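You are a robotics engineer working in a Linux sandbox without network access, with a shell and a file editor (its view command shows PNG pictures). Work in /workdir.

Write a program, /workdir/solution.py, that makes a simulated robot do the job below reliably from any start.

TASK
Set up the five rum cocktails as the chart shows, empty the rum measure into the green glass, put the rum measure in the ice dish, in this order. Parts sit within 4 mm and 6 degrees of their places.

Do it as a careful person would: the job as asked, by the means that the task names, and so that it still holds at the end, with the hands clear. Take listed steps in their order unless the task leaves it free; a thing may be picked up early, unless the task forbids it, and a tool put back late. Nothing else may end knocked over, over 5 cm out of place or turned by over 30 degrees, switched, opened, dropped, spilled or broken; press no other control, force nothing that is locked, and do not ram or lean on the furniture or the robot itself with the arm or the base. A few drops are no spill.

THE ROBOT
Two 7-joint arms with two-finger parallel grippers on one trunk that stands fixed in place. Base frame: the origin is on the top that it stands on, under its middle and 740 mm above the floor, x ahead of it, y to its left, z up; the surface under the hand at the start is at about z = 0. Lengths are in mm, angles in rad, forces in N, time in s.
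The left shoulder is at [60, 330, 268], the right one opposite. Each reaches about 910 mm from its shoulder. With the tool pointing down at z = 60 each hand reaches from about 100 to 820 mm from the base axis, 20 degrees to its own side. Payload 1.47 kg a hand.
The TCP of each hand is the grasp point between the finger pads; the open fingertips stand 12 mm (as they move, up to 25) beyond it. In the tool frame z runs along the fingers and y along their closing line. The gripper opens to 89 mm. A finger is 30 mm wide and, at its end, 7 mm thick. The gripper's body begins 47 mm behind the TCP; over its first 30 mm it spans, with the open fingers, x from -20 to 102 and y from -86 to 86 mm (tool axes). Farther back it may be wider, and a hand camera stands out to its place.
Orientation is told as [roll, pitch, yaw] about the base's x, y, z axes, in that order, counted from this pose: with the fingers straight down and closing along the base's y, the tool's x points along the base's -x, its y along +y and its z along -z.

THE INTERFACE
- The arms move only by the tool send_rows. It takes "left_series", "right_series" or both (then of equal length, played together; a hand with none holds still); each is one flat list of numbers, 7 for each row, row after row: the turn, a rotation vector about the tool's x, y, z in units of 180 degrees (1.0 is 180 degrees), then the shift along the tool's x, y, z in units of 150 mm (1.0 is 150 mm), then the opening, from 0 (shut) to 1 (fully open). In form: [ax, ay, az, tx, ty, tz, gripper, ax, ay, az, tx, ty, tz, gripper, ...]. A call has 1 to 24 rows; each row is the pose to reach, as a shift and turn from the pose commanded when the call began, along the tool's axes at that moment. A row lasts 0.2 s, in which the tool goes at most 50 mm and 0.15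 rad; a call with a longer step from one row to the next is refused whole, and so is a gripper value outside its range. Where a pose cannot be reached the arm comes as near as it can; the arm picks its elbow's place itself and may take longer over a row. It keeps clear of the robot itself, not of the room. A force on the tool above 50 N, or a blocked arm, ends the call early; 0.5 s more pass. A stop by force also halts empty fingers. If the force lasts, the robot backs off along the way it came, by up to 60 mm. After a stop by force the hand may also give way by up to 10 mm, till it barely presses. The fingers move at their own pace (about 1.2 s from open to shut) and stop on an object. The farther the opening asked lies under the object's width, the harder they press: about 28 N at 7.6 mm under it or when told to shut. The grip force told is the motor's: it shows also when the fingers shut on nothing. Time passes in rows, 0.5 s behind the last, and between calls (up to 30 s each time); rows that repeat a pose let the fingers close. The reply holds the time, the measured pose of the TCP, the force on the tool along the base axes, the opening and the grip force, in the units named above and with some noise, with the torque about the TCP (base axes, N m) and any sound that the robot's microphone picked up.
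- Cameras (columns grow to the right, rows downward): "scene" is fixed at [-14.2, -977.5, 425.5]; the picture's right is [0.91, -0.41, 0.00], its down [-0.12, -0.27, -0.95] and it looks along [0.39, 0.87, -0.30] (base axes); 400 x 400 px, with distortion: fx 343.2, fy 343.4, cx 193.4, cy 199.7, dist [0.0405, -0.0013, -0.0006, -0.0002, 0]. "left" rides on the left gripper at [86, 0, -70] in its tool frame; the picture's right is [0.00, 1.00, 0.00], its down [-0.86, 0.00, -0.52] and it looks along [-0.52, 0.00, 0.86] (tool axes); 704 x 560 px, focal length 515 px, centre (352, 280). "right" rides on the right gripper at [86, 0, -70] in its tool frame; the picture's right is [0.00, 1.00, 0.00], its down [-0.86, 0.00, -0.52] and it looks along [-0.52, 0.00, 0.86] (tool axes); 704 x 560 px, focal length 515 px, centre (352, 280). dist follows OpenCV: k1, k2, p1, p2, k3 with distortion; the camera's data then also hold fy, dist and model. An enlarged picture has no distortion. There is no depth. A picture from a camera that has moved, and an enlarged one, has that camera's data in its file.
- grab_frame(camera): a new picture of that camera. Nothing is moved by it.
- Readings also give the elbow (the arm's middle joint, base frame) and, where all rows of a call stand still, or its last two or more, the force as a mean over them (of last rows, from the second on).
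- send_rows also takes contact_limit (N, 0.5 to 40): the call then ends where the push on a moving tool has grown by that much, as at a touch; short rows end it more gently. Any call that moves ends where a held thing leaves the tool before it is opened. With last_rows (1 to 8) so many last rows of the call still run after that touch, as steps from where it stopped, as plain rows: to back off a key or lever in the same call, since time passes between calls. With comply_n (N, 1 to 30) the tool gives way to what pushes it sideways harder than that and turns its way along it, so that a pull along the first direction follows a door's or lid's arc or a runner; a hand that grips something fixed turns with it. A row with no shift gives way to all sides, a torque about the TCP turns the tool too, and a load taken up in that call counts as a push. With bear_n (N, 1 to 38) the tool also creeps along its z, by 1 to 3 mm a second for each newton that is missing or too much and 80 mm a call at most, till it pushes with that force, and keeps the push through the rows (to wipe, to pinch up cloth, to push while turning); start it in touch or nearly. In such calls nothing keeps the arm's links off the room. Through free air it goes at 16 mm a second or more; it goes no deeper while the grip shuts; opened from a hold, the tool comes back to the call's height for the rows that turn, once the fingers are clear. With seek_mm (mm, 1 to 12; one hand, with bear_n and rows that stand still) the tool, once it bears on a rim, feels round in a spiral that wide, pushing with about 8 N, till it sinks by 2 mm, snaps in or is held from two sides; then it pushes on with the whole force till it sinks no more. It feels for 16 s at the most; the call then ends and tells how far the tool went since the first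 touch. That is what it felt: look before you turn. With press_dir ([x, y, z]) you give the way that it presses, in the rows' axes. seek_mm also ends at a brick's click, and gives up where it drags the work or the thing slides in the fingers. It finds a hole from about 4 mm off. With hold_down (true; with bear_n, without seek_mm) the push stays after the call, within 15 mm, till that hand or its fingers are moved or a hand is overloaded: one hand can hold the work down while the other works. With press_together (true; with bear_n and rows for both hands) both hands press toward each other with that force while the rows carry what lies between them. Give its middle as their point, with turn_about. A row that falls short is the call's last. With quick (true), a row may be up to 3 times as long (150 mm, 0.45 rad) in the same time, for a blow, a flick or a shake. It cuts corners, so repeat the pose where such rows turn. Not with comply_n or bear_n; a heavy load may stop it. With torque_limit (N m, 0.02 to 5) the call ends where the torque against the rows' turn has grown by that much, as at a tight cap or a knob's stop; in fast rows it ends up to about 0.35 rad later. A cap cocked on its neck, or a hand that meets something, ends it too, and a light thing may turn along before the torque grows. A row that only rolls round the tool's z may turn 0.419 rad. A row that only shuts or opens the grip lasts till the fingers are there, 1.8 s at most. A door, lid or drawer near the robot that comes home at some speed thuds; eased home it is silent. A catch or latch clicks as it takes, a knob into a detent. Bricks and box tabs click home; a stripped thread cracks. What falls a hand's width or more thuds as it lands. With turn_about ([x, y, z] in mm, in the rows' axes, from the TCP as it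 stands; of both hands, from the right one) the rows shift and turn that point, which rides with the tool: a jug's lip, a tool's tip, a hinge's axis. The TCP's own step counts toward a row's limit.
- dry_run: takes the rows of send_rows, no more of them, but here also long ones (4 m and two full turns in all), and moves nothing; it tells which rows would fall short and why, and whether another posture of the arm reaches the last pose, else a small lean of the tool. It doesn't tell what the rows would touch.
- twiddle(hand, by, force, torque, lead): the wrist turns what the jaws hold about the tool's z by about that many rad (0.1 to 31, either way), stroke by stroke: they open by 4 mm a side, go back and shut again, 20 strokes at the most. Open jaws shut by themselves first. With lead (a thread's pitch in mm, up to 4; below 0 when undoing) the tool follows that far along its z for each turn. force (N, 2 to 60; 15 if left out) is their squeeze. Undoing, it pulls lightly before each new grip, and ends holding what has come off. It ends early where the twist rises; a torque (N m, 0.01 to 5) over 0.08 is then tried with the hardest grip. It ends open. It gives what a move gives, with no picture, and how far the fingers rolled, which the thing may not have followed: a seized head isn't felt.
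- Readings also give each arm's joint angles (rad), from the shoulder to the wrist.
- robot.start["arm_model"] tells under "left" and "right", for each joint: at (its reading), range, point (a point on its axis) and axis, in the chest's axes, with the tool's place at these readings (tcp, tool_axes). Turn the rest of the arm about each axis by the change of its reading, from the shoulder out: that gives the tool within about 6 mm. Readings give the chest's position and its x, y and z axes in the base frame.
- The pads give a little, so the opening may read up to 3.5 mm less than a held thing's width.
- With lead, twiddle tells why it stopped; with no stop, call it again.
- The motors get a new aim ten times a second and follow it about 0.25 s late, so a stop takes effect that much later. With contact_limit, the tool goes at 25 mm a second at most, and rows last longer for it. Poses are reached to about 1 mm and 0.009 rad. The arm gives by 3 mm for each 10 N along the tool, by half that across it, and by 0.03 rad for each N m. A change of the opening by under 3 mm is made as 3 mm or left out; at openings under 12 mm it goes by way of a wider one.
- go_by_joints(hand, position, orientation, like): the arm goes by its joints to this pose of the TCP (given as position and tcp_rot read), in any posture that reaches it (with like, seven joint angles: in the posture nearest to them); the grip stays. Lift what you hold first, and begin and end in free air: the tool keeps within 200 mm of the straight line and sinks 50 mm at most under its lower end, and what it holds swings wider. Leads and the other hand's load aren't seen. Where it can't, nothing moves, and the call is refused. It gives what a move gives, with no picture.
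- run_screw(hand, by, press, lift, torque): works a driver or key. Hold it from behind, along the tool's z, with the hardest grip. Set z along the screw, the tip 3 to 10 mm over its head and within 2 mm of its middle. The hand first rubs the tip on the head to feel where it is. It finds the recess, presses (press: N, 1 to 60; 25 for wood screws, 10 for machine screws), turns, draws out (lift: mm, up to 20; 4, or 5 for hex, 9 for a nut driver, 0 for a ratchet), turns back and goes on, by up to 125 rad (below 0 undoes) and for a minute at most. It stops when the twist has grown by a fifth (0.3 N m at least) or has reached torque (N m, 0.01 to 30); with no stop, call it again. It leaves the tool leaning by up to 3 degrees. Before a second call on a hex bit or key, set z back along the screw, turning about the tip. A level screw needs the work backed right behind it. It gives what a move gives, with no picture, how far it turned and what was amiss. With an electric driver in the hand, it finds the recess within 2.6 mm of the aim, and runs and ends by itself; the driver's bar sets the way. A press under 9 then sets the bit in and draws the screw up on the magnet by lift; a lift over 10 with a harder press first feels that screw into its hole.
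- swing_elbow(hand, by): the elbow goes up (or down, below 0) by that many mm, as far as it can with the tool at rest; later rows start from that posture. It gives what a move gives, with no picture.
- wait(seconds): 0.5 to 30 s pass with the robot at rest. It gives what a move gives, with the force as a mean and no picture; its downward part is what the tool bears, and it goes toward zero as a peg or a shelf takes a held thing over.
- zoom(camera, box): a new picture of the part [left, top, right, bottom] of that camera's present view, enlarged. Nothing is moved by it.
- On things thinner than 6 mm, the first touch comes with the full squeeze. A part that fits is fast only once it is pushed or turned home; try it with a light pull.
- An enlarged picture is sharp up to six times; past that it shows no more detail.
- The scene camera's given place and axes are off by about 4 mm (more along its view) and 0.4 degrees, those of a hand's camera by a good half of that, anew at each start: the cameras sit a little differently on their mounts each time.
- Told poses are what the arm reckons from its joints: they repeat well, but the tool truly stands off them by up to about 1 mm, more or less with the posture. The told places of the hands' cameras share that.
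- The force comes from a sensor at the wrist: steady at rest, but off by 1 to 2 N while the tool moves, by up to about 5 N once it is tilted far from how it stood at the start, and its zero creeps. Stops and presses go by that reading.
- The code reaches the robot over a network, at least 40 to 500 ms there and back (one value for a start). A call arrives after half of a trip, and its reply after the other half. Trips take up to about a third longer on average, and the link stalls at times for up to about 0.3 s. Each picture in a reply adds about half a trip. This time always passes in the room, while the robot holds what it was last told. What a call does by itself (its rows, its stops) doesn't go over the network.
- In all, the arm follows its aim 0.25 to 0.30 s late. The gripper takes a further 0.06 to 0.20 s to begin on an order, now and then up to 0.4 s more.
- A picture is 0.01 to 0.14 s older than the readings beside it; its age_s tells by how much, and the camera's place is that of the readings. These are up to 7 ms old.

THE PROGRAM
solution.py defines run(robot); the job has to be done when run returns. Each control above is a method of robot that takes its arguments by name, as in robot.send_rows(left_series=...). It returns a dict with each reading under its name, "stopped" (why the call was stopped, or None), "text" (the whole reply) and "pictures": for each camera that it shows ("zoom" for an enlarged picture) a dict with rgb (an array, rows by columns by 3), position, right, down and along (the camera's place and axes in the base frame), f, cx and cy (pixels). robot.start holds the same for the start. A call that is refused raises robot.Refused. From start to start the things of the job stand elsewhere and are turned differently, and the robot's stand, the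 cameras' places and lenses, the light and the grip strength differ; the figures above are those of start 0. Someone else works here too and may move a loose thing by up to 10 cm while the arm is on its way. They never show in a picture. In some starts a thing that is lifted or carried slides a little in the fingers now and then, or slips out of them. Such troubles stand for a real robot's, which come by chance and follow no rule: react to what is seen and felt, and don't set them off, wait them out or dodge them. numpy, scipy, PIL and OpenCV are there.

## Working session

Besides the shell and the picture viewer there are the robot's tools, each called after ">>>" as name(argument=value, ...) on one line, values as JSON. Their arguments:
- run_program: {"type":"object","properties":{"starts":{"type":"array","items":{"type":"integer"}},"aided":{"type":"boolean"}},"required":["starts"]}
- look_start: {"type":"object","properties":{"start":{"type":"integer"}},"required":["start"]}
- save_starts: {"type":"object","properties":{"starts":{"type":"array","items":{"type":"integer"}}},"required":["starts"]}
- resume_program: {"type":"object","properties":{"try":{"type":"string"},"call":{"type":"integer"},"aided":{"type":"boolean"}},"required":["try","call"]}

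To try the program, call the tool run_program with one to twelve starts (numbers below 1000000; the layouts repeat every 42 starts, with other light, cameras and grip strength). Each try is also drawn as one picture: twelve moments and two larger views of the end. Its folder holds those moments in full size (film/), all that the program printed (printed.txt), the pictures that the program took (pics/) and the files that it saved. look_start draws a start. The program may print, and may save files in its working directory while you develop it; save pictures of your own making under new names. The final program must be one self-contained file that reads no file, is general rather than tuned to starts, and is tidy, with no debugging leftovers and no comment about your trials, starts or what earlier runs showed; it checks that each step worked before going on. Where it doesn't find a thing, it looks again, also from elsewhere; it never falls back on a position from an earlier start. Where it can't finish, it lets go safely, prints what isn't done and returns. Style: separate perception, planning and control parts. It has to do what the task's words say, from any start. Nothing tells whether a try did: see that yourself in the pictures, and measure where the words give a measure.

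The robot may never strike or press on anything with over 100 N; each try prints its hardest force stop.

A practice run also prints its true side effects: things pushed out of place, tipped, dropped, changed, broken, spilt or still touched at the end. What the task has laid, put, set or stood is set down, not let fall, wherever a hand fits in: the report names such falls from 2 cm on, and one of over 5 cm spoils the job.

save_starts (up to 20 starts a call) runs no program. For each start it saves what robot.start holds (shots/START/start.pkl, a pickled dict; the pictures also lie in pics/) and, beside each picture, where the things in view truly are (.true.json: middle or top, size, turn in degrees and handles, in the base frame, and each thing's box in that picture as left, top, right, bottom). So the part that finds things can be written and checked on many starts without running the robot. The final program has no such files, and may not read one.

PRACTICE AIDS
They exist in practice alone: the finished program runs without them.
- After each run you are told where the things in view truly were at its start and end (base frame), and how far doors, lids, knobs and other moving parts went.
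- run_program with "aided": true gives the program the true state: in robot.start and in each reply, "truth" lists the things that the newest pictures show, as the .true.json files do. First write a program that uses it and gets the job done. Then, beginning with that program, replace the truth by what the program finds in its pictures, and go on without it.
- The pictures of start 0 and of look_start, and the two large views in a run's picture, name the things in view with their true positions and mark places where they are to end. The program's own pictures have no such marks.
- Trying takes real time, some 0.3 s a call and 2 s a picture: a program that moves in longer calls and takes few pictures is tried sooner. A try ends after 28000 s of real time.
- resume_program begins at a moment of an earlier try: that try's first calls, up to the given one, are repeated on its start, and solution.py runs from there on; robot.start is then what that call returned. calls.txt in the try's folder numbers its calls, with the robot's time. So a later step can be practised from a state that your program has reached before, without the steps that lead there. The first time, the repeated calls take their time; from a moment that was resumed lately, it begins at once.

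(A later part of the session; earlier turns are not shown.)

```bash
cd /workdir && cat src/3_planning.py
```

```text
# ======================================================================================
# Planning
# ======================================================================================

CARRY_HEIGHT = 190.0  # of the TCP; what hangs from the hand then clears every garnish
ANY_HEADING = tuple(np.radians(np.arange(0, 360, 15)))
RIGHTING_TILTS = (1.1, 0.95, 1.25, 0.8, 1.4, -0.8, -0.65)  # these can stand a lying vessel up
POUR_PATH = (  # the tip in degrees, and how far the lip is inside and above the glass's rim
    (22, 11, 42), (32, 12, 30), (45, 13, 20),
    (60, 14, 16), (75, 15, 14), (90, 17, 14), (105, 20, 14),
)


class Arm:
    """The kinematics of one arm, for judging poses before the robot is asked about them."""

    def __init__(self, model, chest):
        self.rest = np.array(model["at"])
        self.low, self.high = np.array(model["range"]).T
        self.low[[3, 5]] = 0.72, 0.3  # the elbow is not to stretch, nor the wrist to flip over
        self.points = np.array(model["point"]) + chest
        self.axes = np.array(model["axis"])
        self.tcp = np.array(model["tcp"]) + chest
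        self.tool = np.array(model["tool_axes"]).T
        self.shoulder = self.points[0]
        self.swing_sense, self.roll_sense = np.sign(self.axes[[0, 6], 2])

    def azimuth(self, place):
        return np.arctan2(place[1] - self.shoulder[1], place[0] - self.shoulder[0])

    def twist(self, pose):
        """The heading against the arm's own direction: 0 in the middle of the wrist's range."""
        return wrap(pose.heading - self.azimuth(pose.place) - np.pi)

    def forward(self, joints):
        """Joint points, joint axes, TCP and tool axes for many postures at once."""
        turn, shift = np.tile(np.eye(3), (len(joints), 1, 1)), np.zeros((len(joints), 3))
        points, axes = [], []
        for point, axis, angles in zip(self.points, self.axes, (joints - self.rest).T):
            points.append(turn @ point + shift)
            axes.append(turn @ axis)
            turn = turn @ Rotation.from_rotvec(angles[:, None] * axis).as_matrix()
            shift = points[-1] - turn @ point
        return np.stack(points, 1), np.stack(axes, 1), turn @ self.tcp + shift, turn @ self.tool

    def postures(self, poses):
        """Elbow-up postures for the poses, and how much room (rad) each leaves to the limits."""
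        places, tools = np.array([p.place for p in poses]), np.array([p.axes for p in poses])
        joints = np.tile([0.0, -0.2, 0.0, 1.9, 0.0, 1.4, 0.0], (len(poses), 1))
        joints[:, 0] = [self.swing_sense * self.azimuth(place) for place in places]
        joints[:, 6] = [self.roll_sense * self.twist(pose) for pose in poses]
        for step in range(36):
            points, axes, tcp, tool = self.forward(joints)
            turn = Rotation.from_matrix(tools @ tool.transpose(0, 2, 1)).as_rotvec()
            error = np.hstack([(places - tcp) / 300, turn])[..., None]
            jacobian = np.concatenate([np.cross(axes, tcp[:, None] - points) / 300, axes], 2)
            inverse = jacobian @ np.linalg.inv(
                jacobian.transpose(0, 2, 1) @ jacobian + 1e-3 * np.eye(6))
            pull = (joints * [0, 0, -0.4, 0, -0.1, 0, 0])[..., None] * (step < 28)
            change = (inverse @ (error - jacobian.transpose(0, 2, 1) @ pull) + pull)[..., 0]
            joints += change / np.maximum(1, np.abs(change).max(1, keepdims=True) / 0.3)
        slack = np.minimum(joints - self.low, self.high - joints).min(1)
        return joints, np.where(np.abs(error).max((1, 2)) < 0.01, slack, -1.0)

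    def elbow_height(self, pose):
        return self.forward(self.postures([pose])[0])[0][0, 3, 2]

    def link_spheres(self, joints):
        """Spheres (x, y, z, radius) along the forearm and the wrist."""
        points = self.forward(joints)[0]
        elbow, wrist, flange = points[:, 3], points[:, 5], points[:, 6]
        middles = [wrist + (elbow - wrist) * share for share in (0, 0.2, 0.4, 0.7)]
        middles = np.stack(middles + [(wrist + flange) / 2], 1)
        return np.concatenate([middles, np.full(middles.shape[:2] + (1,), 55.0)], 2)


def hand_spheres(opening):
    """Spheres (x, y, z, radius) in the tool's axes that fill the hand at this opening."""
    tip, half = tip_reach(opening), opening / 2
    spheres = [(90, 0, -81, 19), (58, 0, -106, 9), (0, 0, -180, 42), (0, 0, -225, 48)]
    for side in (-1, 1):
        spheres += [(x, side * (half + 3.5), tip - 3.5, 3.5) for x in (-12, 0, 12)]
        spheres += [(x, side * (half + 6.5), tip - back, 6.5)
                    for x in (-9, 9) for back in (16, 27, 38)]
        spheres += [(0, side * (half + 12), tip - 48, 11), (0, side * (half + 26), tip - 60, 9),
                    (0, side * (half * 0.8 + 43), tip - 76, 10)]
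        spheres += [(0, side * 27, -70, 27), (0, side * 20, -102, 33), (0, side * 14, -132, 37)]
    return np.array(spheres, float)


def spheres_at(poses, spheres):
    middles = np.array([spheres[:, :3] @ pose.axes.T + pose.place for pose in poses])
    return np.concatenate([middles, np.broadcast_to(spheres[:, 3:], (*middles.shape[:2], 1))], 2)


def block_gap(blocks, spheres):
    """The least distance to upright blocks for each set of spheres (sets, spheres, 4).

    A block is x, y, yaw, half length, half width, corner radius and the height of its top.
    """
    x, y, yaw, half_x, half_y, corner, top = np.reshape(blocks, (-1, 7)).T
    dx, dy, z = spheres[..., :1] - x, spheres[..., 1:2] - y, spheres[..., 2:3]
    out_x = np.abs(dx * np.cos(yaw) + dy * np.sin(yaw)) - half_x
    out_y = np.abs(dy * np.cos(yaw) - dx * np.sin(yaw)) - half_y
    aside = np.hypot(np.maximum(out_x, 0), np.maximum(out_y, 0)) - corner
    gaps = np.where((aside > 0) & (z > top), np.hypot(aside, z - top), np.maximum(aside, z - top))
    return (gaps - spheres[..., 3:]).min((1, 2), initial=1000.0)


def trunk_gap(arm, spheres, own_radius):
    """The gap to the middle post and the arms' columns, with the margins that the robot keeps."""
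    x, y, _ = arm.shoulder
    return block_gap([(x, y, 0, 0, 0, own_radius, 330), (x, -y, 0, 0, 0, 97, 350),
                      (0, 0, 0, 0, 0, 60, 110), (-20, 0, 0, 0, 0, own_radius - 35, 800)], spheres)


class Room:
    """What must not be touched: the things on the counter, the counter and the charts."""

    def __init__(self, world, without=()):
        self.blocks = [(*thing.middle[:2], thing.yaw, *thing.outline) for thing in world.things
                       if thing not in without]
        self.failed_grips = world.failed_grips
        # The charts lean back from behind everything that stands on the counter.
        self.chart_foot = max([CHART_FOOT] + [
            thing.middle[0] + (18 + 25 * abs(np.cos(thing.yaw)) if thing.lean else 35)
            for thing in world.things])

    def chart_gap(self, spheres):
        x, z, radius = spheres[..., 0], spheres[..., 2], spheres[..., 3]
        face = (self.chart_foot - x) * np.cos(CHART_LEAN) + z * np.sin(CHART_LEAN)
        return (np.maximum(face, z - CHART_HEIGHT) - radius).min(1)

    def gap(self, spheres):
        counter = (spheres[..., 2] - spheres[..., 3]).min(1) + 10
        return np.min([block_gap(self.blocks, spheres), self.chart_gap(spheres), counter], 0)

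    def doubt(self, pose, chart_gap):
        """What speaks against a pose that seems clear: a chart that stands askew comes nearer
        than the others, and a grip that has failed may fail again."""
        failures = sum(np.linalg.norm(pose.place - other.place) < 25
                       and np.trace(pose.axes.T @ other.axes) > 2.6 for other in self.failed_grips)
        return 0.3 * max(1 - chart_gap / 50, 0) + 0.7 * failures


@dataclass
class Way:
    """One way to do a stage of a step: the poses that it passes, and how good it is."""

    poses: list
    merit: float = 0.0


def rank(arm, room, candidates, opening, load=None):
    """The candidates (lists of poses of one length) that are in reach and clear, best first."""
    poses = [pose for candidate in candidates for pose in candidate]
    if not poses:
        return []
    joints, slack = arm.postures(poses)
    hand, links = spheres_at(poses, hand_spheres(opening)), arm.link_spheres(joints)
    gap = np.minimum(room.gap(hand), room.gap(links) / 2)
    if load is not None:
        gap = np.minimum(gap, room.gap(spheres_at(poses, load)))
    trunk = np.minimum(trunk_gap(arm, hand, 85), trunk_gap(arm, links, 45))
    twist = np.abs([arm.twist(pose) for pose in poses])
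    bend = np.abs(joints[:, [2, 4]]).sum(1)
    doubt = list(map(room.doubt, poses, room.chart_gap(np.concatenate([hand, links], 1))))
    gap, slack, trunk = np.reshape([gap, slack, trunk], (3, len(candidates), -1)).min(2)
    twist, bend, doubt = np.reshape([twist, bend, doubt], (3, len(candidates), -1)).max(2)
    merit = (np.minimum(gap / 10, 1) + np.minimum(slack, 0.5) + np.minimum(trunk / 25, 1)
             - 0.05 * twist - 0.1 * bend - doubt)
    good = (gap >= 2) & (slack > -0.03) & (trunk > -15) & (twist < 3.0)
    return sorted((Way(candidates[k], merit[k]) for k in np.flatnonzero(good)),
                  key=lambda way: -way.merit)


@dataclass(frozen=True)
class Hold:
    """How a kind of thing is held."""

    width: float  # of the thing between the fingers
    opening: float  # on the way to it
    squeezes: tuple  # the openings to ask for, the gentlest first
    height: float  # of the grip over the thing's foot
    depth: float  # how far beyond the TCP the grip is
    turns: tuple  # the headings that suit the thing, against its own yaw
    tilts: tuple  # the tilts that may be used while the thing is upright, the best first
    lead: float = 0.0  # how far the grip moves to the fingers' lower corner for each rad of tilt
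    cost: float = 0.0  # what speaks against it
    roll: float = 0.0  # a quarter turn for a vessel that is held by its two ends
    spin: float = 0.0  # of the hand about the axis of a lying vessel

    def axes(self, tilt):
        """The thing's axes in the tool's."""
        return aimed(0, tilt, self.roll).axes.T

    def foot(self, tilt):
        """Where the thing's foot is in the tool's axes."""
        return [-self.lead * tilt, 0, self.depth] - self.axes(tilt) @ (self.height * UP)

    def can_stand(self, tilt):
        """Whether a vessel that is held so can be set down upright."""
        return not self.roll and min(RIGHTING_TILTS) - 0.1 < tilt < max(RIGHTING_TILTS) + 0.1

    def over_lying(self, thing, tilt):
        """The aim of a hand on a lying vessel that has this tilt once the vessel is upright."""
        on_upright = aimed(self.spin + np.pi * (tilt > 0), tilt, self.roll)
        return Pose.of(thing.foot, thing.axes @ on_upright.axes)


def holds_for(shape, measure_empty=False):
    leans, steep = (0.0, 0.25, -0.25, 0.45, -0.45), (0.65, -0.65)
    if shape in FRUIT_SIZES:  # barely squeezed: fruit is soft
        hold = Hold(FRUIT_THICKNESS, 18.0, (6.3, 6.15, 6.0), FRUIT_SIZES[shape][1] - 14,
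                    tip_reach(FRUIT_THICKNESS), (0, np.pi), leans)
        # Fingers that lean steeply take it higher up, or they would open against the glass's rim.
        return [hold, replace(hold, height=hold.height + 2.5, tilts=steep, cost=steep[0])]
    if shape == "ice":  # by its top edge: the fingers do not fit into a glass with it
        return [Hold(ICE_SIDE, 46.0, (26.0,), ICE_SIDE - 7, tip_reach(ICE_SIDE), ANY_HEADING[::6],
                     leans + steep, 12.0)]
    if shape == "glass":
        return [Hold(57.0, 76.0, (50.0,), 62.0, 0.0, ANY_HEADING, (0.0, 0.3, 0.6, -0.3, 0.85))]
    if shape == "measure":  # to pour, the hand leans against the way that it will tip
        tilts = (0.45, 0.15, 0.75, -0.7) if measure_empty else (0.95, 1.1, 0.8, -0.65, -0.8)
        return [Hold(42.0, 66.0, (36.0,), 40.0, 0.0, ANY_HEADING, tilts)]
    return holds_for_lying(*VESSELS[shape.removeprefix("lying ")])


def holds_for_lying(length, radius, foot_radius):
    """A lying vessel may be hemmed in: then it is taken near an end, with the fingertips only,
    or by its two ends."""
    aslant, holds = (*RIGHTING_TILTS, 1.55, -1.55, -1.75, 1.75, -1.3, -1.95), []
    for cost, (shallow, share) in enumerate(product((False, True), (0.6, 0.3, 0.8))):
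        width = 2 * (foot_radius + share * (radius - foot_radius))
        depth = tip_reach(width) - (4.0 if shallow else width / 2 - 11.0)
        holds.append(Hold(width, width + 14, (width - 8,), share * length, depth, ANY_HEADING,
                          aslant, cost=0.3 * cost))
    for roll, spin in product((np.pi / 2, -np.pi / 2), (0, 0.3, -0.3, 0.6, -0.6)):
        holds.append(Hold(length, min(length + 14, FULL_OPENING), (length - 8,), length / 2,
                          tip_reach(length) + 3, (), (0.0,), cost=1 + abs(spin),
                          roll=roll, spin=spin - roll))
    return holds


def from_above(pose):
    """The poses on the way straight down to a pose."""
    return [pose.raised_to(max(CARRY_HEIGHT, pose.place[2] + 35)), pose.shifted(35 * UP), pose]


def ways_to(arm, room, hold, tilt, foot, yaw):
    """The ways down to where a thing held so has its foot here and is turned by yaw."""
    poses = [aimed(yaw + turn, tilt).bringing(hold.foot(tilt), foot) for turn in hold.turns]
    return rank(arm, room, [from_above(pose) for pose in poses], hold.opening)


def ways_onto(arm, room, hold, tilt, thing):
    """The ways down to a thing, be it standing or lying."""
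    if not thing.lean:
        return ways_to(arm, room, hold, tilt, thing.foot, thing.yaw)
    pose = hold.over_lying(thing, tilt).bringing(hold.foot(tilt), thing.foot)
    return rank(arm, room, [from_above(pose)], hold.opening)


def ways_to_look(arm, room, point, distance, tilt, headings):
    """The ways to hold the camera so that it has a point in the middle of its picture."""
    ahead = CAMERA_PLACE + distance * np.array([-np.sin(CAMERA_SLANT), 0, np.cos(CAMERA_SLANT)])
    poses = [aimed(heading, tilt).bringing(ahead, point) for heading in headings]
    return rank(arm, room, [[pose] for pose in poses if pose.place[2] > CARRY_HEIGHT], FULL_OPENING)


def hovering(pose, opening, top):
    """The pose straight over another one at which all of the hand is just clear of a height."""
    spheres = spheres_at([pose], hand_spheres(opening))[0]
    return pose.shifted((top + 12 - (spheres[:, 2] - spheres[:, 3]).min()) * UP)


def ice_release(glass, tilt):
    """Where the foot of a held ice block is when the fingers are just over the glass's rim."""
    hold = holds_for("ice")[0]
    corner = (FINGER_WIDTH / 2 - hold.lead * abs(tilt)) * np.sin(abs(tilt))
    return glass.foot + (GLASS_HEIGHT + 1.5 + corner - hold.height) * UP


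def fruit_seat(glass, kind, yaw):
    """Where the foot of a piece of fruit is when its slit sits on the glass's rim."""
    return glass.foot + SLIT_RADIUS * bearing(yaw) + (GLASS_HEIGHT - FRUIT_SIZES[kind][2]) * UP


class Groping:
    """Where to aim next while a thing keeps landing on the edge of its seat. The seat lies at
    one of the offsets, likely within `spread`, and takes the thing from up to `play` away."""

    def __init__(self, offsets, spread, play):
        self.offsets = offsets
        self.chances = np.exp(-0.5 * (np.linalg.norm(offsets, axis=1) / spread) ** 2)
        self.takes = np.exp(-(np.linalg.norm(offsets[:, None] - offsets, axis=2) / play) ** 4)

    def aim(self):
        return self.offsets[np.argmax(self.takes @ self.chances)]

    def missed(self, landing):
        nearest = np.argmin(np.linalg.norm(self.offsets - landing, axis=1))
        self.chances *= 1 - 0.8 * self.takes[nearest]


def pouring(foot, level, onward, glass):
    """Poses that tip the held measure toward `onward` over a glass, its lip coming down as it tips.

    `foot` is the measure's, in the tool's axes; in the pose `level` it stands upright.
    """
    lip = foot + level.axes.T @ (MEASURE_RADIUS * onward + MEASURE_HEIGHT * UP)
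    poses = []
    for tip, inside, above in POUR_PATH:
        turn = Rotation.from_rotvec(np.radians(tip) * np.cross(UP, onward)).as_matrix()
        spot = glass.foot + (inside - RIM_RADIUS) * onward + (GLASS_HEIGHT + above) * UP
        poses.append(Pose.of(spot, turn @ level.axes).bringing(lip, spot))
    return [poses[0].raised_to(max(CARRY_HEIGHT, poses[0].place[2]))] + poses


def ways_to_pour(arm, room, hold, tilt, glass):
    """The hand swings over from the tilt that it has. Tipping a little askew, it passes
    beside the upright, which helps near a column."""
    foot, level = hold.foot(tilt), aimed(0, tilt).axes
    load = [(*(foot + level.T @ [*(radius - 5) * bearing(angle)[:2], z]), 5)
            for radius, z in ((MEASURE_FOOT_RADIUS, 4), (19, 28), (MEASURE_RADIUS, 52))
            for angle in ANY_HEADING[::3]]
    spheres = np.vstack([hand_spheres(hold.width), load])
    ways = []
    for skew in (0, 0.3, -0.3, 0.55, -0.55):
        candidates = []
        for heading in ANY_HEADING:
            onward = -np.sign(tilt) * bearing(heading + skew)
            poses = pouring(foot, aimed(heading, tilt), onward, glass)
            lift = max(8 - room.gap(spheres_at(poses, spheres)).min(), 0)
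            if lift < 16:
                candidates.append([pose.shifted(lift * UP) for pose in poses])
        for way in rank(arm, room, candidates, hold.width, np.array(load)):
            ways.append(Way(way.poses, way.merit - 0.5 * abs(skew)))
    return sorted(ways, key=lambda way: -way.merit)


@dataclass
class Plan:
    """Which thing to take, with which arm and how, and the ways for each stage from the pick on."""

    arm: Arm
    thing: Thing
    hold: Hold
    tilt: float
    ways: list

    @property
    def merit(self):
        detour = self.thing.lean != 0 and not self.hold.can_stand(self.tilt)
        cost = abs(abs(self.tilt) - self.hold.tilts[0]) + self.hold.cost + detour
        return min(stage[0].merit for stage in self.ways) - cost


def plans_for(arms, world, things, stages):
    """The plans for taking one of the things that leave all the later stages in reach too.
    A stage maps an arm, a room, a hold and a tilt to ways."""
    holds, plans = holds_for(things[0].shape, world.measure_empty), []
    grips = [(hold, tilt) for hold in holds for tilt in hold.tilts]
    for (hold, tilt), thing, arm in product(grips, things, arms):
        room = Room(world, [thing])
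        ways = [ways_onto(arm, room, hold, tilt, thing)]
        for stage in stages:
            ways.append(ways[-1] and stage(arm, room, hold, tilt))
        if all(ways):
            plans.append(Plan(arm, thing, hold, tilt, ways))
    return plans


def resting_places(arm, world, thing, can_stand, near):
    """How a held thing may be set down: as it stood, else on one of the nearest free spots. A
    lying vessel is stood up; if the hold does not allow that, it is laid ready for a new grip."""
    others = [other for other in world.things if other is not thing]
    gap = 55 if not thing.lean else 75
    spots = box(np.arange(250, 460, 25), np.arange(-600, 610, 25), (0,))
    spots = sorted((spot for spot in spots if all(other.gap_to(spot) > gap for other in others)),
                   key=lambda spot: level_distance(spot, near) + 3 * abs(spot[0] - 350))
    standing = [replace(thing, foot=spot, lean=0.0) for spot in spots[:24:3]]
    if not thing.lean:
        return [thing, *standing]
    if can_stand:
        return standing
    room, hold, ranked = Room(world, [thing]), holds_for(thing.shape)[0], []
    for spot, yaw in product(standing, ANY_HEADING[::3]):
        laid = replace(spot, yaw=yaw).fallen_over()
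        laid.foot = laid.foot + at_height(laid.foot - laid.middle, 0)
        ranked += [(way.merit, laid) for way in ways_onto(arm, room, hold, hold.tilts[0], laid)]
    return [laid for _, laid in sorted(ranked, key=lambda entry: -entry[0])]


def sweep(arm, start, goal, start_twist=None, count=12):
    """Poses between two poses that keep the wrist in its range and the hand off its own column."""
    start_twist = arm.twist(start) if start_twist is None else start_twist
    keep_off = min(290.0, *(level_distance(end.place, arm.shoulder) for end in (start, goal)))
    poses = []
    for share in np.arange(1, count + 1) / count:
        place = start.place + share * (goal.place - start.place)
        short = keep_off - level_distance(place, arm.shoulder)
        place = place + max(short, 0) * bearing(arm.azimuth(place))
        twist = start_twist + share * (arm.twist(goal) - start_twist)
        lean = (start.angles + share * (goal.angles - start.angles))[1:]
        poses.append(Pose(place, arm.azimuth(place) + np.pi + twist, *lean))
    return poses


def routes(arm, room, start, start_twist, goal, opening):
    """Yield the routes from one pose to another that are clear and in reach, each with what
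    speaks against it: the direct one, then some that turn the hand in the open."""
    def margins(poses):
        hand = spheres_at(poses, hand_spheres(opening))
        gap = np.minimum(room.gap(hand), trunk_gap(arm, hand, 85) + 15)
        return gap.min(), arm.postures(poses)[1].min()

    def turning_at(place):
        facing = arm.azimuth(place) + np.pi
        first = replace(start, place=place, heading=facing + np.clip(start_twist, -3, 3))
        second = replace(first, heading=facing + arm.twist(goal))
        return (sweep(arm, start, first, start_twist, 6) + sweep(arm, first, second, count=8)
                + sweep(arm, second, goal, count=6))

    end_gap, end_slack = margins([start, goal])
    enough = min(15.0, end_gap - 1)
    height = max(start.place[2], goal.place[2])
    for rise, share in [(0, None), *product((0, 130, 260), (0.5, 0.0, 1.0))]:
        if share is None:
            route, cost = sweep(arm, start, goal, start_twist), 0.0
        else:
            y = start.place[1] + share * (goal.place[1] - start.place[1])
            route, cost = turning_at(np.array([370.0, y, height + rise])), 0.2 + rise / 600
        gap, slack = margins(route)
        if gap >= min(enough, 0) and slack > min(end_slack, 0) - 0.1:
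            yield route, cost + max(enough - gap, 0) / 10


def approaches(arm, room, start, start_twist, ways, opening):
    """Pairs of one of the best ways and a route to its first pose, the best first."""
    found = []
    for way in ways[:10]:
        options = routes(arm, room, start, start_twist, way.poses[0], opening)
        for route, cost in islice(options, 3):
            found.append((cost - way.merit, way, route))
    return [(way, route) for _, way, route in sorted(found, key=lambda entry: entry[0])]
```

```bash
cd /workdir && cat /tmp/miss.py; cat src/9_dev.py | head -150; ls runs | tail -30
```

```text
import glob,re,collections
st=collections.defaultdict(list)
for f in sorted(glob.glob('/workdir/runs/0[3-7]*_start*/log.txt')):
    if int(f.split('/')[-2][:3])<33: continue
    cur=None
    for l in open(f):
        if '] == ' in l:
            cur=dict(step=l.split('== ')[1].strip(),miss=0,f=f.split('/')[-2]) if 'garnish' in l else None
        elif cur is not None:
            if '] plan ' in l: cur['tilt']=float(l.split()[3]); cur['miss']=0
            elif ' missed ' in l: cur['miss']+=1
            elif ' insert ' in l and 'tilt' in cur:
                st[(cur['tilt'],'pine' if 'yellow' in cur['step'] else 'wheel')].append((cur['miss'],cur['f']))
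for k in sorted(st): print(k,len(st[k]),sorted(collections.Counter(m for m,_ in st[k]).items()),[f for m,f in st[k] if m>5])


# ---- development logging
import pickle as _pickle, time as _time, traceback as _tb, dataclasses as _dc, copy as _copy
_run = run
_RESUME = None
_GAIN = None
class _Log:
    def __init__(s, robot):
        s._r=robot; s.start=robot.start; s.Refused=robot.Refused; s.log=[]; s.n=0; s.t0=_time.time(); s.spent={}
    def __getattr__(s,name):
        def call(**kw):
            t=_time.time()
            try: r=getattr(s._r,name)(**kw)
            except s.Refused as x: print('REFUSED',name,str(x)[:150]); raise
            s.n+=1
            if _GAIN and name=='grab_frame':
                for p in r['pictures'].values():
                    im=p['rgb'].astype(np.float32)*_GAIN[0]
                    if _GAIN[1]: im=cv2.GaussianBlur(im,(0,0),_GAIN[1])
                    p['rgb']=np.clip(im+np.random.default_rng(s.n).normal(0,_GAIN[2],im.shape),0,255).astype(np.uint8)
            s.spent[name]=s.spent.get(name,0)+_time.time()-t
            e={k:v for k,v in r.items() if k not in('pictures','text')}
            e['call']=name; e['kw']=kw; e['n']=s.n
            e['stack']=[(f.name,f.lineno) for f in _tb.extract_stack() if 'solution' in f.filename][2:-1]
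            if name=='dry_run' or r.get('stopped'): e['text']=r['text']
            e['pics']={c:{k:v for k,v in p.items() if k!='rgb'} for c,p in r.get('pictures',{}).items()}
            s.log.append(e)
            if r.get('stopped') and 'as much as was asked' not in r['stopped']: print('STOP',r['stopped'])
            for k in r:
                if 'sound' in k or 'heard' in k or 'micro' in k: print('SOUND',k,r[k])
            if name=='dry_run' and 'short' in r['text']: print('DRY',r['text'][r['text'].find('('):][:70])
            return r
        return call
def _freeze(b):
    return dict(things=[_dc.asdict(t) for t in b.world.things],last={k:_dc.asdict(t) for k,t in b.world.last_seen.items()},poured=b.world.measure_empty,
        hands=[dict(cam=_dc.asdict(h.camera),told=_dc.asdict(h.told_camera),**{k:getattr(h,k) for k in('opening','parked','aim_place','aim_axes')}) for h in b.hands])
def _thaw(b,res):
    b.world.things=[Thing(**t) for t in res['things']]; b.world.last_seen={k:Thing(**t) for k,t in res['last'].items()}; b.world.measure_empty=res['poured']
    for h,d in zip(b.hands,res['hands']):
        h.camera=Camera(**d.pop('cam')); h.told_camera=Camera(**d.pop('told')); h.finger_pictures=[0]*9; h.__dict__.update(d)
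def run(robot):
    import builtins,sys
    np.set_printoptions(precision=2,suppress=True)
    L=_Log(robot); out=[]; pr=builtins.print; points=[]; res=_pickle.loads(_RESUME) if _RESUME else None; live=[not res]
    if res:
        L.start={**res['start'],**robot.start}; L.n=res['n']
        L.start['pictures']={k:dict(rgb=0,position=np.zeros(3),right=UP,down=UP,along=UP,f=1,cx=0,cy=0) for k in('left','right')}
    f=Bartender.attempt
    def g(self,step,*a):
        key=(step.__name__,a)
        if not live[0]:
            if key!=res['key']: return True
            live[0]=True; _thaw(self,res)
        points.append(_copy.deepcopy(dict(n=L.n,key=key,**_freeze(self))))
        print('==',key[0],*a[:1])
        return f(self,step,*a)
    Bartender.attempt=g
    builtins.print=lambda *a,**k: out.append(f'[{L.n}] '+' '.join(str(x) for x in a))
    try: _run(L)
    except Exception: out.append('EXC '+' < '.join(f'{f.name}:{f.lineno}' for f in _tb.extract_tb(sys.exc_info()[2])[:1:-1])[:300]+' '+repr(sys.exc_info()[1]))
    finally:
        builtins.print=pr
        out.append(f'real {_time.time()-L.t0:.0f}s '+str({k:round(v) for k,v in L.spent.items()}))
        open('log.txt','w').write('\n'.join(out)+'\n')
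        print('\n'.join(o[:200] for o in [o for o in out[:-2] if 'Trouble' in o or 'STOP' in o][:3]+out[-2:-1]))
        _pickle.dump({'start':{k:v for k,v in L.start.items() if k!='pictures'},'log':L.log,'points':points},open('log.pkl','wb'))
_DROPS = None
_ONLY = None
def _sabotage():
    rng=[None]; count={}
    go=Bartender.go_on; ins=Grasp.insert; att=Bartender.attempt
    def drop(g,route):
        h=g.hand
        w=h.opening; h.opening=min(g.hold.width+12,88); h.follow(route or [h.pose]*1); h.set_opening(h.opening); h.rest(0.5); h.rise(); h.set_opening(w)
        print('DROP',g.thing.name,h.in_base(g.foot)); raise Trouble('practice drop')
    def due(g):
        if rng[0] is None: rng[0]=np.random.default_rng(int(abs(g.hand.robot.start['left_position'][0])*10)+_DROPS.get('seed',0))
        n=g.thing.name
        if n not in count: count[n]=rng[0].random()<_DROPS.get(g.thing.kind,0) and rng[0].choice(['way','way','way','seat'] if g.thing.kind=='glass' and not _DROPS.get('rise') else ['way'])
        return count[n]
    def go_on(self,g,**k):
        if self.grasp is g and not g.thing.lean and due(g)=='way' and (g.thing.kind!='measure' or self.world.measure_empty):
            count[g.thing.name]=False
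            if _DROPS.get('rise'):
                p=g.hand.pose; a=rng[0].uniform(0,7); m=rng[0].uniform(.15,.45)
                q=Pose(p.place+[0,0,rng[0].uniform(-15,0)],p.heading,p.tilt+m*np.cos(a),p.roll+m*np.sin(a))
                if g.hand.can_follow([q]): g.hand.follow([q])
                g.hand.set_opening(min(g.hold.width+12,88)); g.hand.rest(.5); g.hand.follow([p]); g.hand.set_opening(g.hold.squeezes[0])
                print('DROP',g.thing.name,g.hand.in_base(g.foot)); raise Trouble('practice drop')
            way,route=g.hand.find_route(g.ways[0],Room(self.world,[g.thing]))
            k=int(rng[0].integers(1,len(route)))
            if _DROPS.get('tip'):
                clear=lambda p:min(t.gap_to(p.place) for t in self.world.things if t is not g.thing)
                spot=resting_places(g.hand.arm,self.world,g.thing,True,route[k].place+[*rng[0].normal(0,60,2),0])[1]
                P=[Pose(at_height(spot.foot,200),h,-0.2*np.sign(g.tilt)) for h in ANY_HEADING]
                W=rank(g.hand.arm,Room(self.world,[g.thing]),[[p,p.raised_to(110)] for p in P],60)
                ps=g.hand.travel([W[i] for i in rng[0].permutation(len(W))],Room(self.world,[g.thing])); g.hand.follow(ps[1:]); drop(g,None)
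            g.hand.follow(route[:k]); drop(g,route[k:k+1])
        return go(self,g,**k)
    def insert(g,*a):
        if due(g)=='seat':
            count[g.thing.name]=False; g.hand.shift(np.array([*rng[0].normal(0,6,2),rng[0].uniform(0,25)])); drop(g,None)
        return ins(g,*a)
    Bartender.go_on=go_on; Grasp.insert=insert
    if _ONLY: Bartender.attempt=lambda self,step,*a: att(self,step,*a) if step.__name__ in _ONLY else True
if _DROPS: _sabotage()
_LOST = None
if _LOST:
    _att=Bartender.attempt
    def _lose(self,step,*a):
        w=self.world; rng=np.random.default_rng(int(abs(self.hands[0].robot.start['left_position'][0])*10))
        for name,key in _LOST:
            when=rng.choice(key[1:]); by=rng.uniform(40,100)*bearing(rng.uniform(0,7))
            if (step.__name__,*a[:1])==(key[0],when):
                t=w.get(name); w.move(t,replace(t,foot=t.foot+by)); w.forget(t); print('LOSE',name,by)
        return _att(self,step,*a)
    Bartender.attempt=_lose
_SLIDE = None
if _SLIDE:
    _att2=Bartender.attempt; _arr=Bartender.arrange; _take=Bartender.take; _pour=Bartender.pour; _st={}
    def _only(self,step,*a):
        if step.__name__=='add_rum' or a[:1]==('green',) or (step.__name__=='place_glass' and a[:1]==('blue',)): return _att2(self,step,*a)
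        return True
    def _arrange(self,things,stages):
        if things[0].kind=='measure': stages=stages[:1]
        g=_arr(self,things,stages)
        if g.thing.kind=='measure' and not _st:
            rng=np.random.default_rng(int(abs(self.hands[0].robot.start['left_position'][0])*10)+_SLIDE)
            d=rng.choice([-1,1])*rng.uniform(.08,.18); z=rng.uniform(-8,8)
            _st.update(g=g,tilt=g.tilt,foot=g.foot.copy())
            g.tilt=g.tilt+d; g.foot=g.hold.foot(g.tilt)+g.hold.axes(g.tilt)@(z*UP)
            print('FAKE',round(np.degrees(d),1),g.hold.axes(_st['tilt']).T@(g.foot-_st['foot']))
        return g
    def _take2(self,*a,**k):
        g=_take(self,*a,**k)
        if _st.get('g') is g: g.tilt,g.foot=_st['tilt'],_st['foot']
        return g
    def _pour2(self,g,glass):
        if _SLIDE==2 and _st.get('g') is g:
            self.go_on(g,**GENTLY); g.inspect(full=True); raise Trouble('practice refusal')
        _pour(self,g,glass); g.hand.rise(); g.hand.look(); raise KeyError('poured')
    Bartender.attempt=_only; Bartender.arrange=_arrange; Bartender.take=_take2; Bartender.pour=_pour2
069_start36
069_start40
069_start6
069_start9
070_start13
070_start17
070_start21
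070_start25
070_start29
070_start3
070_start38
070_start412
070_start5
070_start7
071_start12
071_start19
071_start4
071_start8
072_start420
072_start421
072_start422
072_start423
072_start424
072_start425
072_start426
072_start427
072_start428
072_start429
073_start422
074_start422
```

```bash
cd /workdir && cat src/2a_core.py; cat /tmp/diag.py
```

```text
# ======================================================================================
# Perception
# ======================================================================================


def ring(radius, z, x=0.0, y=0.0, corners=48):
    return radius * bearing(np.arange(corners) * 2 * np.pi / corners) + [x, y, z]


def plate(half, z, x=0.0, y=0.0, rounding=0.0):
    """The corners of a level rectangle."""
    round_ = ring(rounding, z, x, y, 32)
    angles = (np.arange(32) + 0.5) * np.pi / 16
    return round_ + np.sign(bearing(angles)) * [half[0] - rounding, half[1] - rounding, 0]


def box(xs, ys, zs):
    return np.array([(x, y, z) for x in xs for y in ys for z in zs], float)


@dataclass
class Camera:
    """A hand's camera: its place and its axes (rows: right, down, along) in the tool's axes."""

    place: np.ndarray
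    axes: np.ndarray
    focal: float
    middle: np.ndarray

    @staticmethod
    def as_told(picture, tcp, tool):
        axes = np.array([picture[name] for name in ("right", "down", "along")])
        return Camera(tool.T @ (picture["position"] - tcp), axes @ tool, picture["f"],
                      np.array([picture["cx"], picture["cy"]]) - 0.5)


class View:
    """A picture of a hand's camera, and where it was taken from."""

    def __init__(self, rgb, camera, tcp, tool):
        self.camera, self.tcp, self.tool = camera, tcp, tool
        self.eye, self.axes = tcp + tool @ camera.place, camera.axes @ tool.T
        self.rgb = cv2.GaussianBlur(np.asarray(rgb, np.float32), (0, 0), 0.6)
        self.clear = np.pad(np.ones(np.subtract(self.rgb.shape[:2], 4), np.float32), 2)

    def project(self, points):
        """The pixels of points; those behind the camera come to lie far outside the picture."""
        seen = (points - self.eye) @ self.axes.T
        rays = seen[..., :2] / np.maximum(seen[..., 2:], 1.0)
        return np.clip(self.camera.middle + self.camera.focal * rays, -1e4, 1e4)

    def hide(self, points, margin=4):
        """Leave out what a convex solid covers."""
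        hull = cv2.convexHull(self.project(points).round().astype(np.int32))
        cv2.fillConvexPoly(self.clear, hull, 0)
        cv2.polylines(self.clear, [hull], True, 0, 2 * margin)

    def hide_fingers(self, opening):
        tip, half = tip_reach(opening), opening / 2
        for side in (-1, 1):
            for reach_x, thickness, backs in ((15, 8, (1, 30)), (15, 9, (17, 45)),
                                              (14, 22, (38, 60))):
                part = box((-reach_x, reach_x), (side * half, side * (half + thickness)),
                           tip - np.array(backs))
                self.hide(self.tcp + part @ self.tool.T)

    def sample(self, image, pixels):
        grid = pixels.reshape(len(pixels), -1, 2).astype(np.float32)
        values = cv2.remap(image, grid, None, cv2.INTER_LINEAR)
        return values.reshape(pixels.shape[:-1] + image.shape[2:])

    def pixel_size(self, point):
        return max(float((point - self.eye) @ self.axes[2]), 40.0) / self.camera.focal

    def outline(self, solids, step=6.0):
        """Points along the silhouettes of convex solids, about `step` pixels apart.

        A solid is its corners and its shade: 1 if it is lighter than what surrounds it, -1 if
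        darker, else 0. Returns the points, the silhouette's direction there, and the shades.
        """
        points, directions, shades = [], [], []
        for corners, shade in solids:
            pixels = self.project(corners)
            order = [0, 1]
            if len(corners) > 2:
                order = cv2.convexHull(pixels.astype(np.float32), returnPoints=False)[:, 0]
                order = [*order, order[0]]
            legs = np.linalg.norm(np.diff(pixels[order], axis=0), axis=1)
            run = np.concatenate([[0], np.cumsum(legs + 1e-6)])
            count = int(np.clip(run[-1] / step, 4, 300))
            at = (np.arange(count) + 0.5) * run[-1] / count
            leg = np.searchsorted(run, at) - 1
            direction = np.diff(corners[order], axis=0)[leg]
            share = (at - run[leg]) / np.diff(run)[leg]
            points.append(corners[order][leg] + share[:, None] * direction)
            directions.append(direction / (np.linalg.norm(direction, axis=1, keepdims=True) + 1e-9))
            shades.append(np.full(count, shade))
        return np.vstack(points), np.vstack(directions), np.concatenate(shades)

    def edges_near(self, pixels, inward, shades, reach):
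        """For each pixel, the offset of the clearest edge within reach, and its clearness."""
        offsets = np.arange(-reach - 1.5, reach + 1.75, 0.5)
        across = pixels[:, None] + offsets[:, None] * inward[:, None]
        along = (inward @ [[0, 1], [-1, 0]])[:, None]
        lines = [self.sample(self.rgb, across + shift * along) for shift in (-1.5, 0, 1.5)]
        profile = np.mean(lines, 0)
        change = profile[:, 4:] - profile[:, :-4]
        strength = np.linalg.norm(change, axis=2)
        strength *= change.sum(2) * shades[:, None] >= 0
        before, here, after = strength[:, :-2], strength[:, 1:-1], strength[:, 2:]
        aslant = np.linalg.norm(lines[2] - lines[0], axis=2)[:, 3:-3]
        clearness = here**2 / (here**2 + 14.0**2 + aslant**2) * (here >= before) * (here > after)
        sharpness = np.maximum(2 * here - before - after, 1e-6)
        offsets = offsets[3:-3] + 0.25 * (after - before) / sharpness
        best = np.argmax(clearness * np.sqrt(here) * np.exp(-0.5 * (offsets / reach) ** 2), 1)
        rows = np.arange(len(best))
        return np.clip(offsets[rows, best], -reach, reach), clearness[rows, best]


@dataclass
class Fit:
    """Where a model lies in a view, and how well the picture bears it out."""

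    origin: np.ndarray
    axes: np.ndarray
    support: float = 0.0  # the share of the visible outline that lies on an edge
    visible: float = 0.0  # the share of the outline that is in sight


def align(view, solids, origin, axes, leeway, reaches=(5, 3, 2, 1.5)):
    """Move a model onto the picture's edges. `leeway` tells how far it may be off at the
    outset, along and about its own axes; `reaches` are the search widths in pixels."""
    leeway = np.array([*leeway, 0.4])  # the last unknown: blur makes dark things look thinner
    state, fit = np.zeros(7), Fit(origin, axes)
    for reach in reaches:
        placed = [(fit.origin + corners @ fit.axes.T, shade) for corners, shade in solids]
        points, directions, shades = view.outline(placed)
        seen = view.sample(view.clear, view.project(points)) > 0.99
        if seen.sum() < 8:
            return Fit(origin, axes)
        points, directions, shades = points[seen], directions[seen], shades[seen]
        pixels = view.project(points)
        inward = (view.project(points + 0.1 * directions) - pixels) @ [[0, 1], [-1, 0]]
        inward /= np.linalg.norm(inward, axis=1, keepdims=True) + 1e-9
        offsets, clearness = view.edges_near(pixels, inward, shades, reach)
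        motions = [*axes.T, *(np.cross(axis, points - fit.origin) for axis in axes.T)]
        slopes = [((view.project(points + 1e-3 * motion) - pixels) * inward).sum(1) * 1e3
                  for motion in motions]
        slopes = np.stack([*slopes, shades], 1) * leeway
        wanted = offsets + slopes[:, :6] @ state[:6]
        for width in np.geomspace(reach, max(reach / 3, 0.7), 5):
            misfit = wanted - slopes @ state
            weights = clearness / (1 + (misfit / width) ** 2) ** 2
            state = np.linalg.solve(slopes.T * weights @ slopes + 2 * np.eye(7),
                                    slopes.T @ (weights * wanted))
        motion = (state * leeway)[:6]
        support = np.mean(clearness * np.exp(-0.5 * ((wanted - slopes @ state) / 0.8) ** 2))
        fit = Fit(origin + axes @ motion[:3], axes @ Rotation.from_rotvec(motion[3:]).as_matrix(),
                  float(support), float(seen.mean()))
    return fit


FINGER_EDGES = np.array([  # the silhouette of a wide open finger, in the tool's axes
    [(15.0, 53.15, -24.0), (15.0, 53.05, -8.0)], [(15.0, 52.15, -4.0), (15.0, 52.15, 9.0)],
    [(15.0, 51.0, 10.5), (15.0, 47.5, 10.5)], [(11.0, 44.45, 10.55), (-10.0, 44.45, 10.5)],
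    [(-14.1, 44.45, 6.0), (-14.1, 44.45, -15.0)],
])


def calibrated(camera, pictures):
    """Correct a camera's told place by where it sees the wide open fingers. In the mean of
    pictures from several places only the fingers are sharp."""
    view = View(np.mean(pictures, 0), camera, np.zeros(3), np.eye(3))
    edges = [(edge, -1) for edge in (*FINGER_EDGES * [1, -1, 1], *FINGER_EDGES[:, ::-1])]
    leeway = (3, 3, 3, 0.004, 0.004, 0.004)
    fits = [align(view, edges, start, np.eye(3), leeway, (16, 8, 4, 2))
            for start in box((-4, 0, 4), (-2.5, 2.5), (0,))]
    fit = align(view, edges, max(fits, key=lambda fit: fit.support).origin, np.eye(3), leeway)
    if fit.support < 0.4:
        return None
    return replace(camera, place=fit.axes.T @ (camera.place - fit.origin),
                   axes=camera.axes @ fit.axes)
import numpy as np
def run(robot):
    s=robot.start
    for k in('position','tcp_rot','width','finger_force','contact_force'): print(k,s['right_'+k])
    r=robot.grab_frame(camera='right');t=r['truth'];t=t['things'] if isinstance(t,dict) else t
    for x in t:
        if 'pine' in x['name'] or 'yellow' in x['name']: print({k:v for k,v in x.items() if k not in('box',)})
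    robot.zoom(camera='right',box=[252,100,452,400])
```

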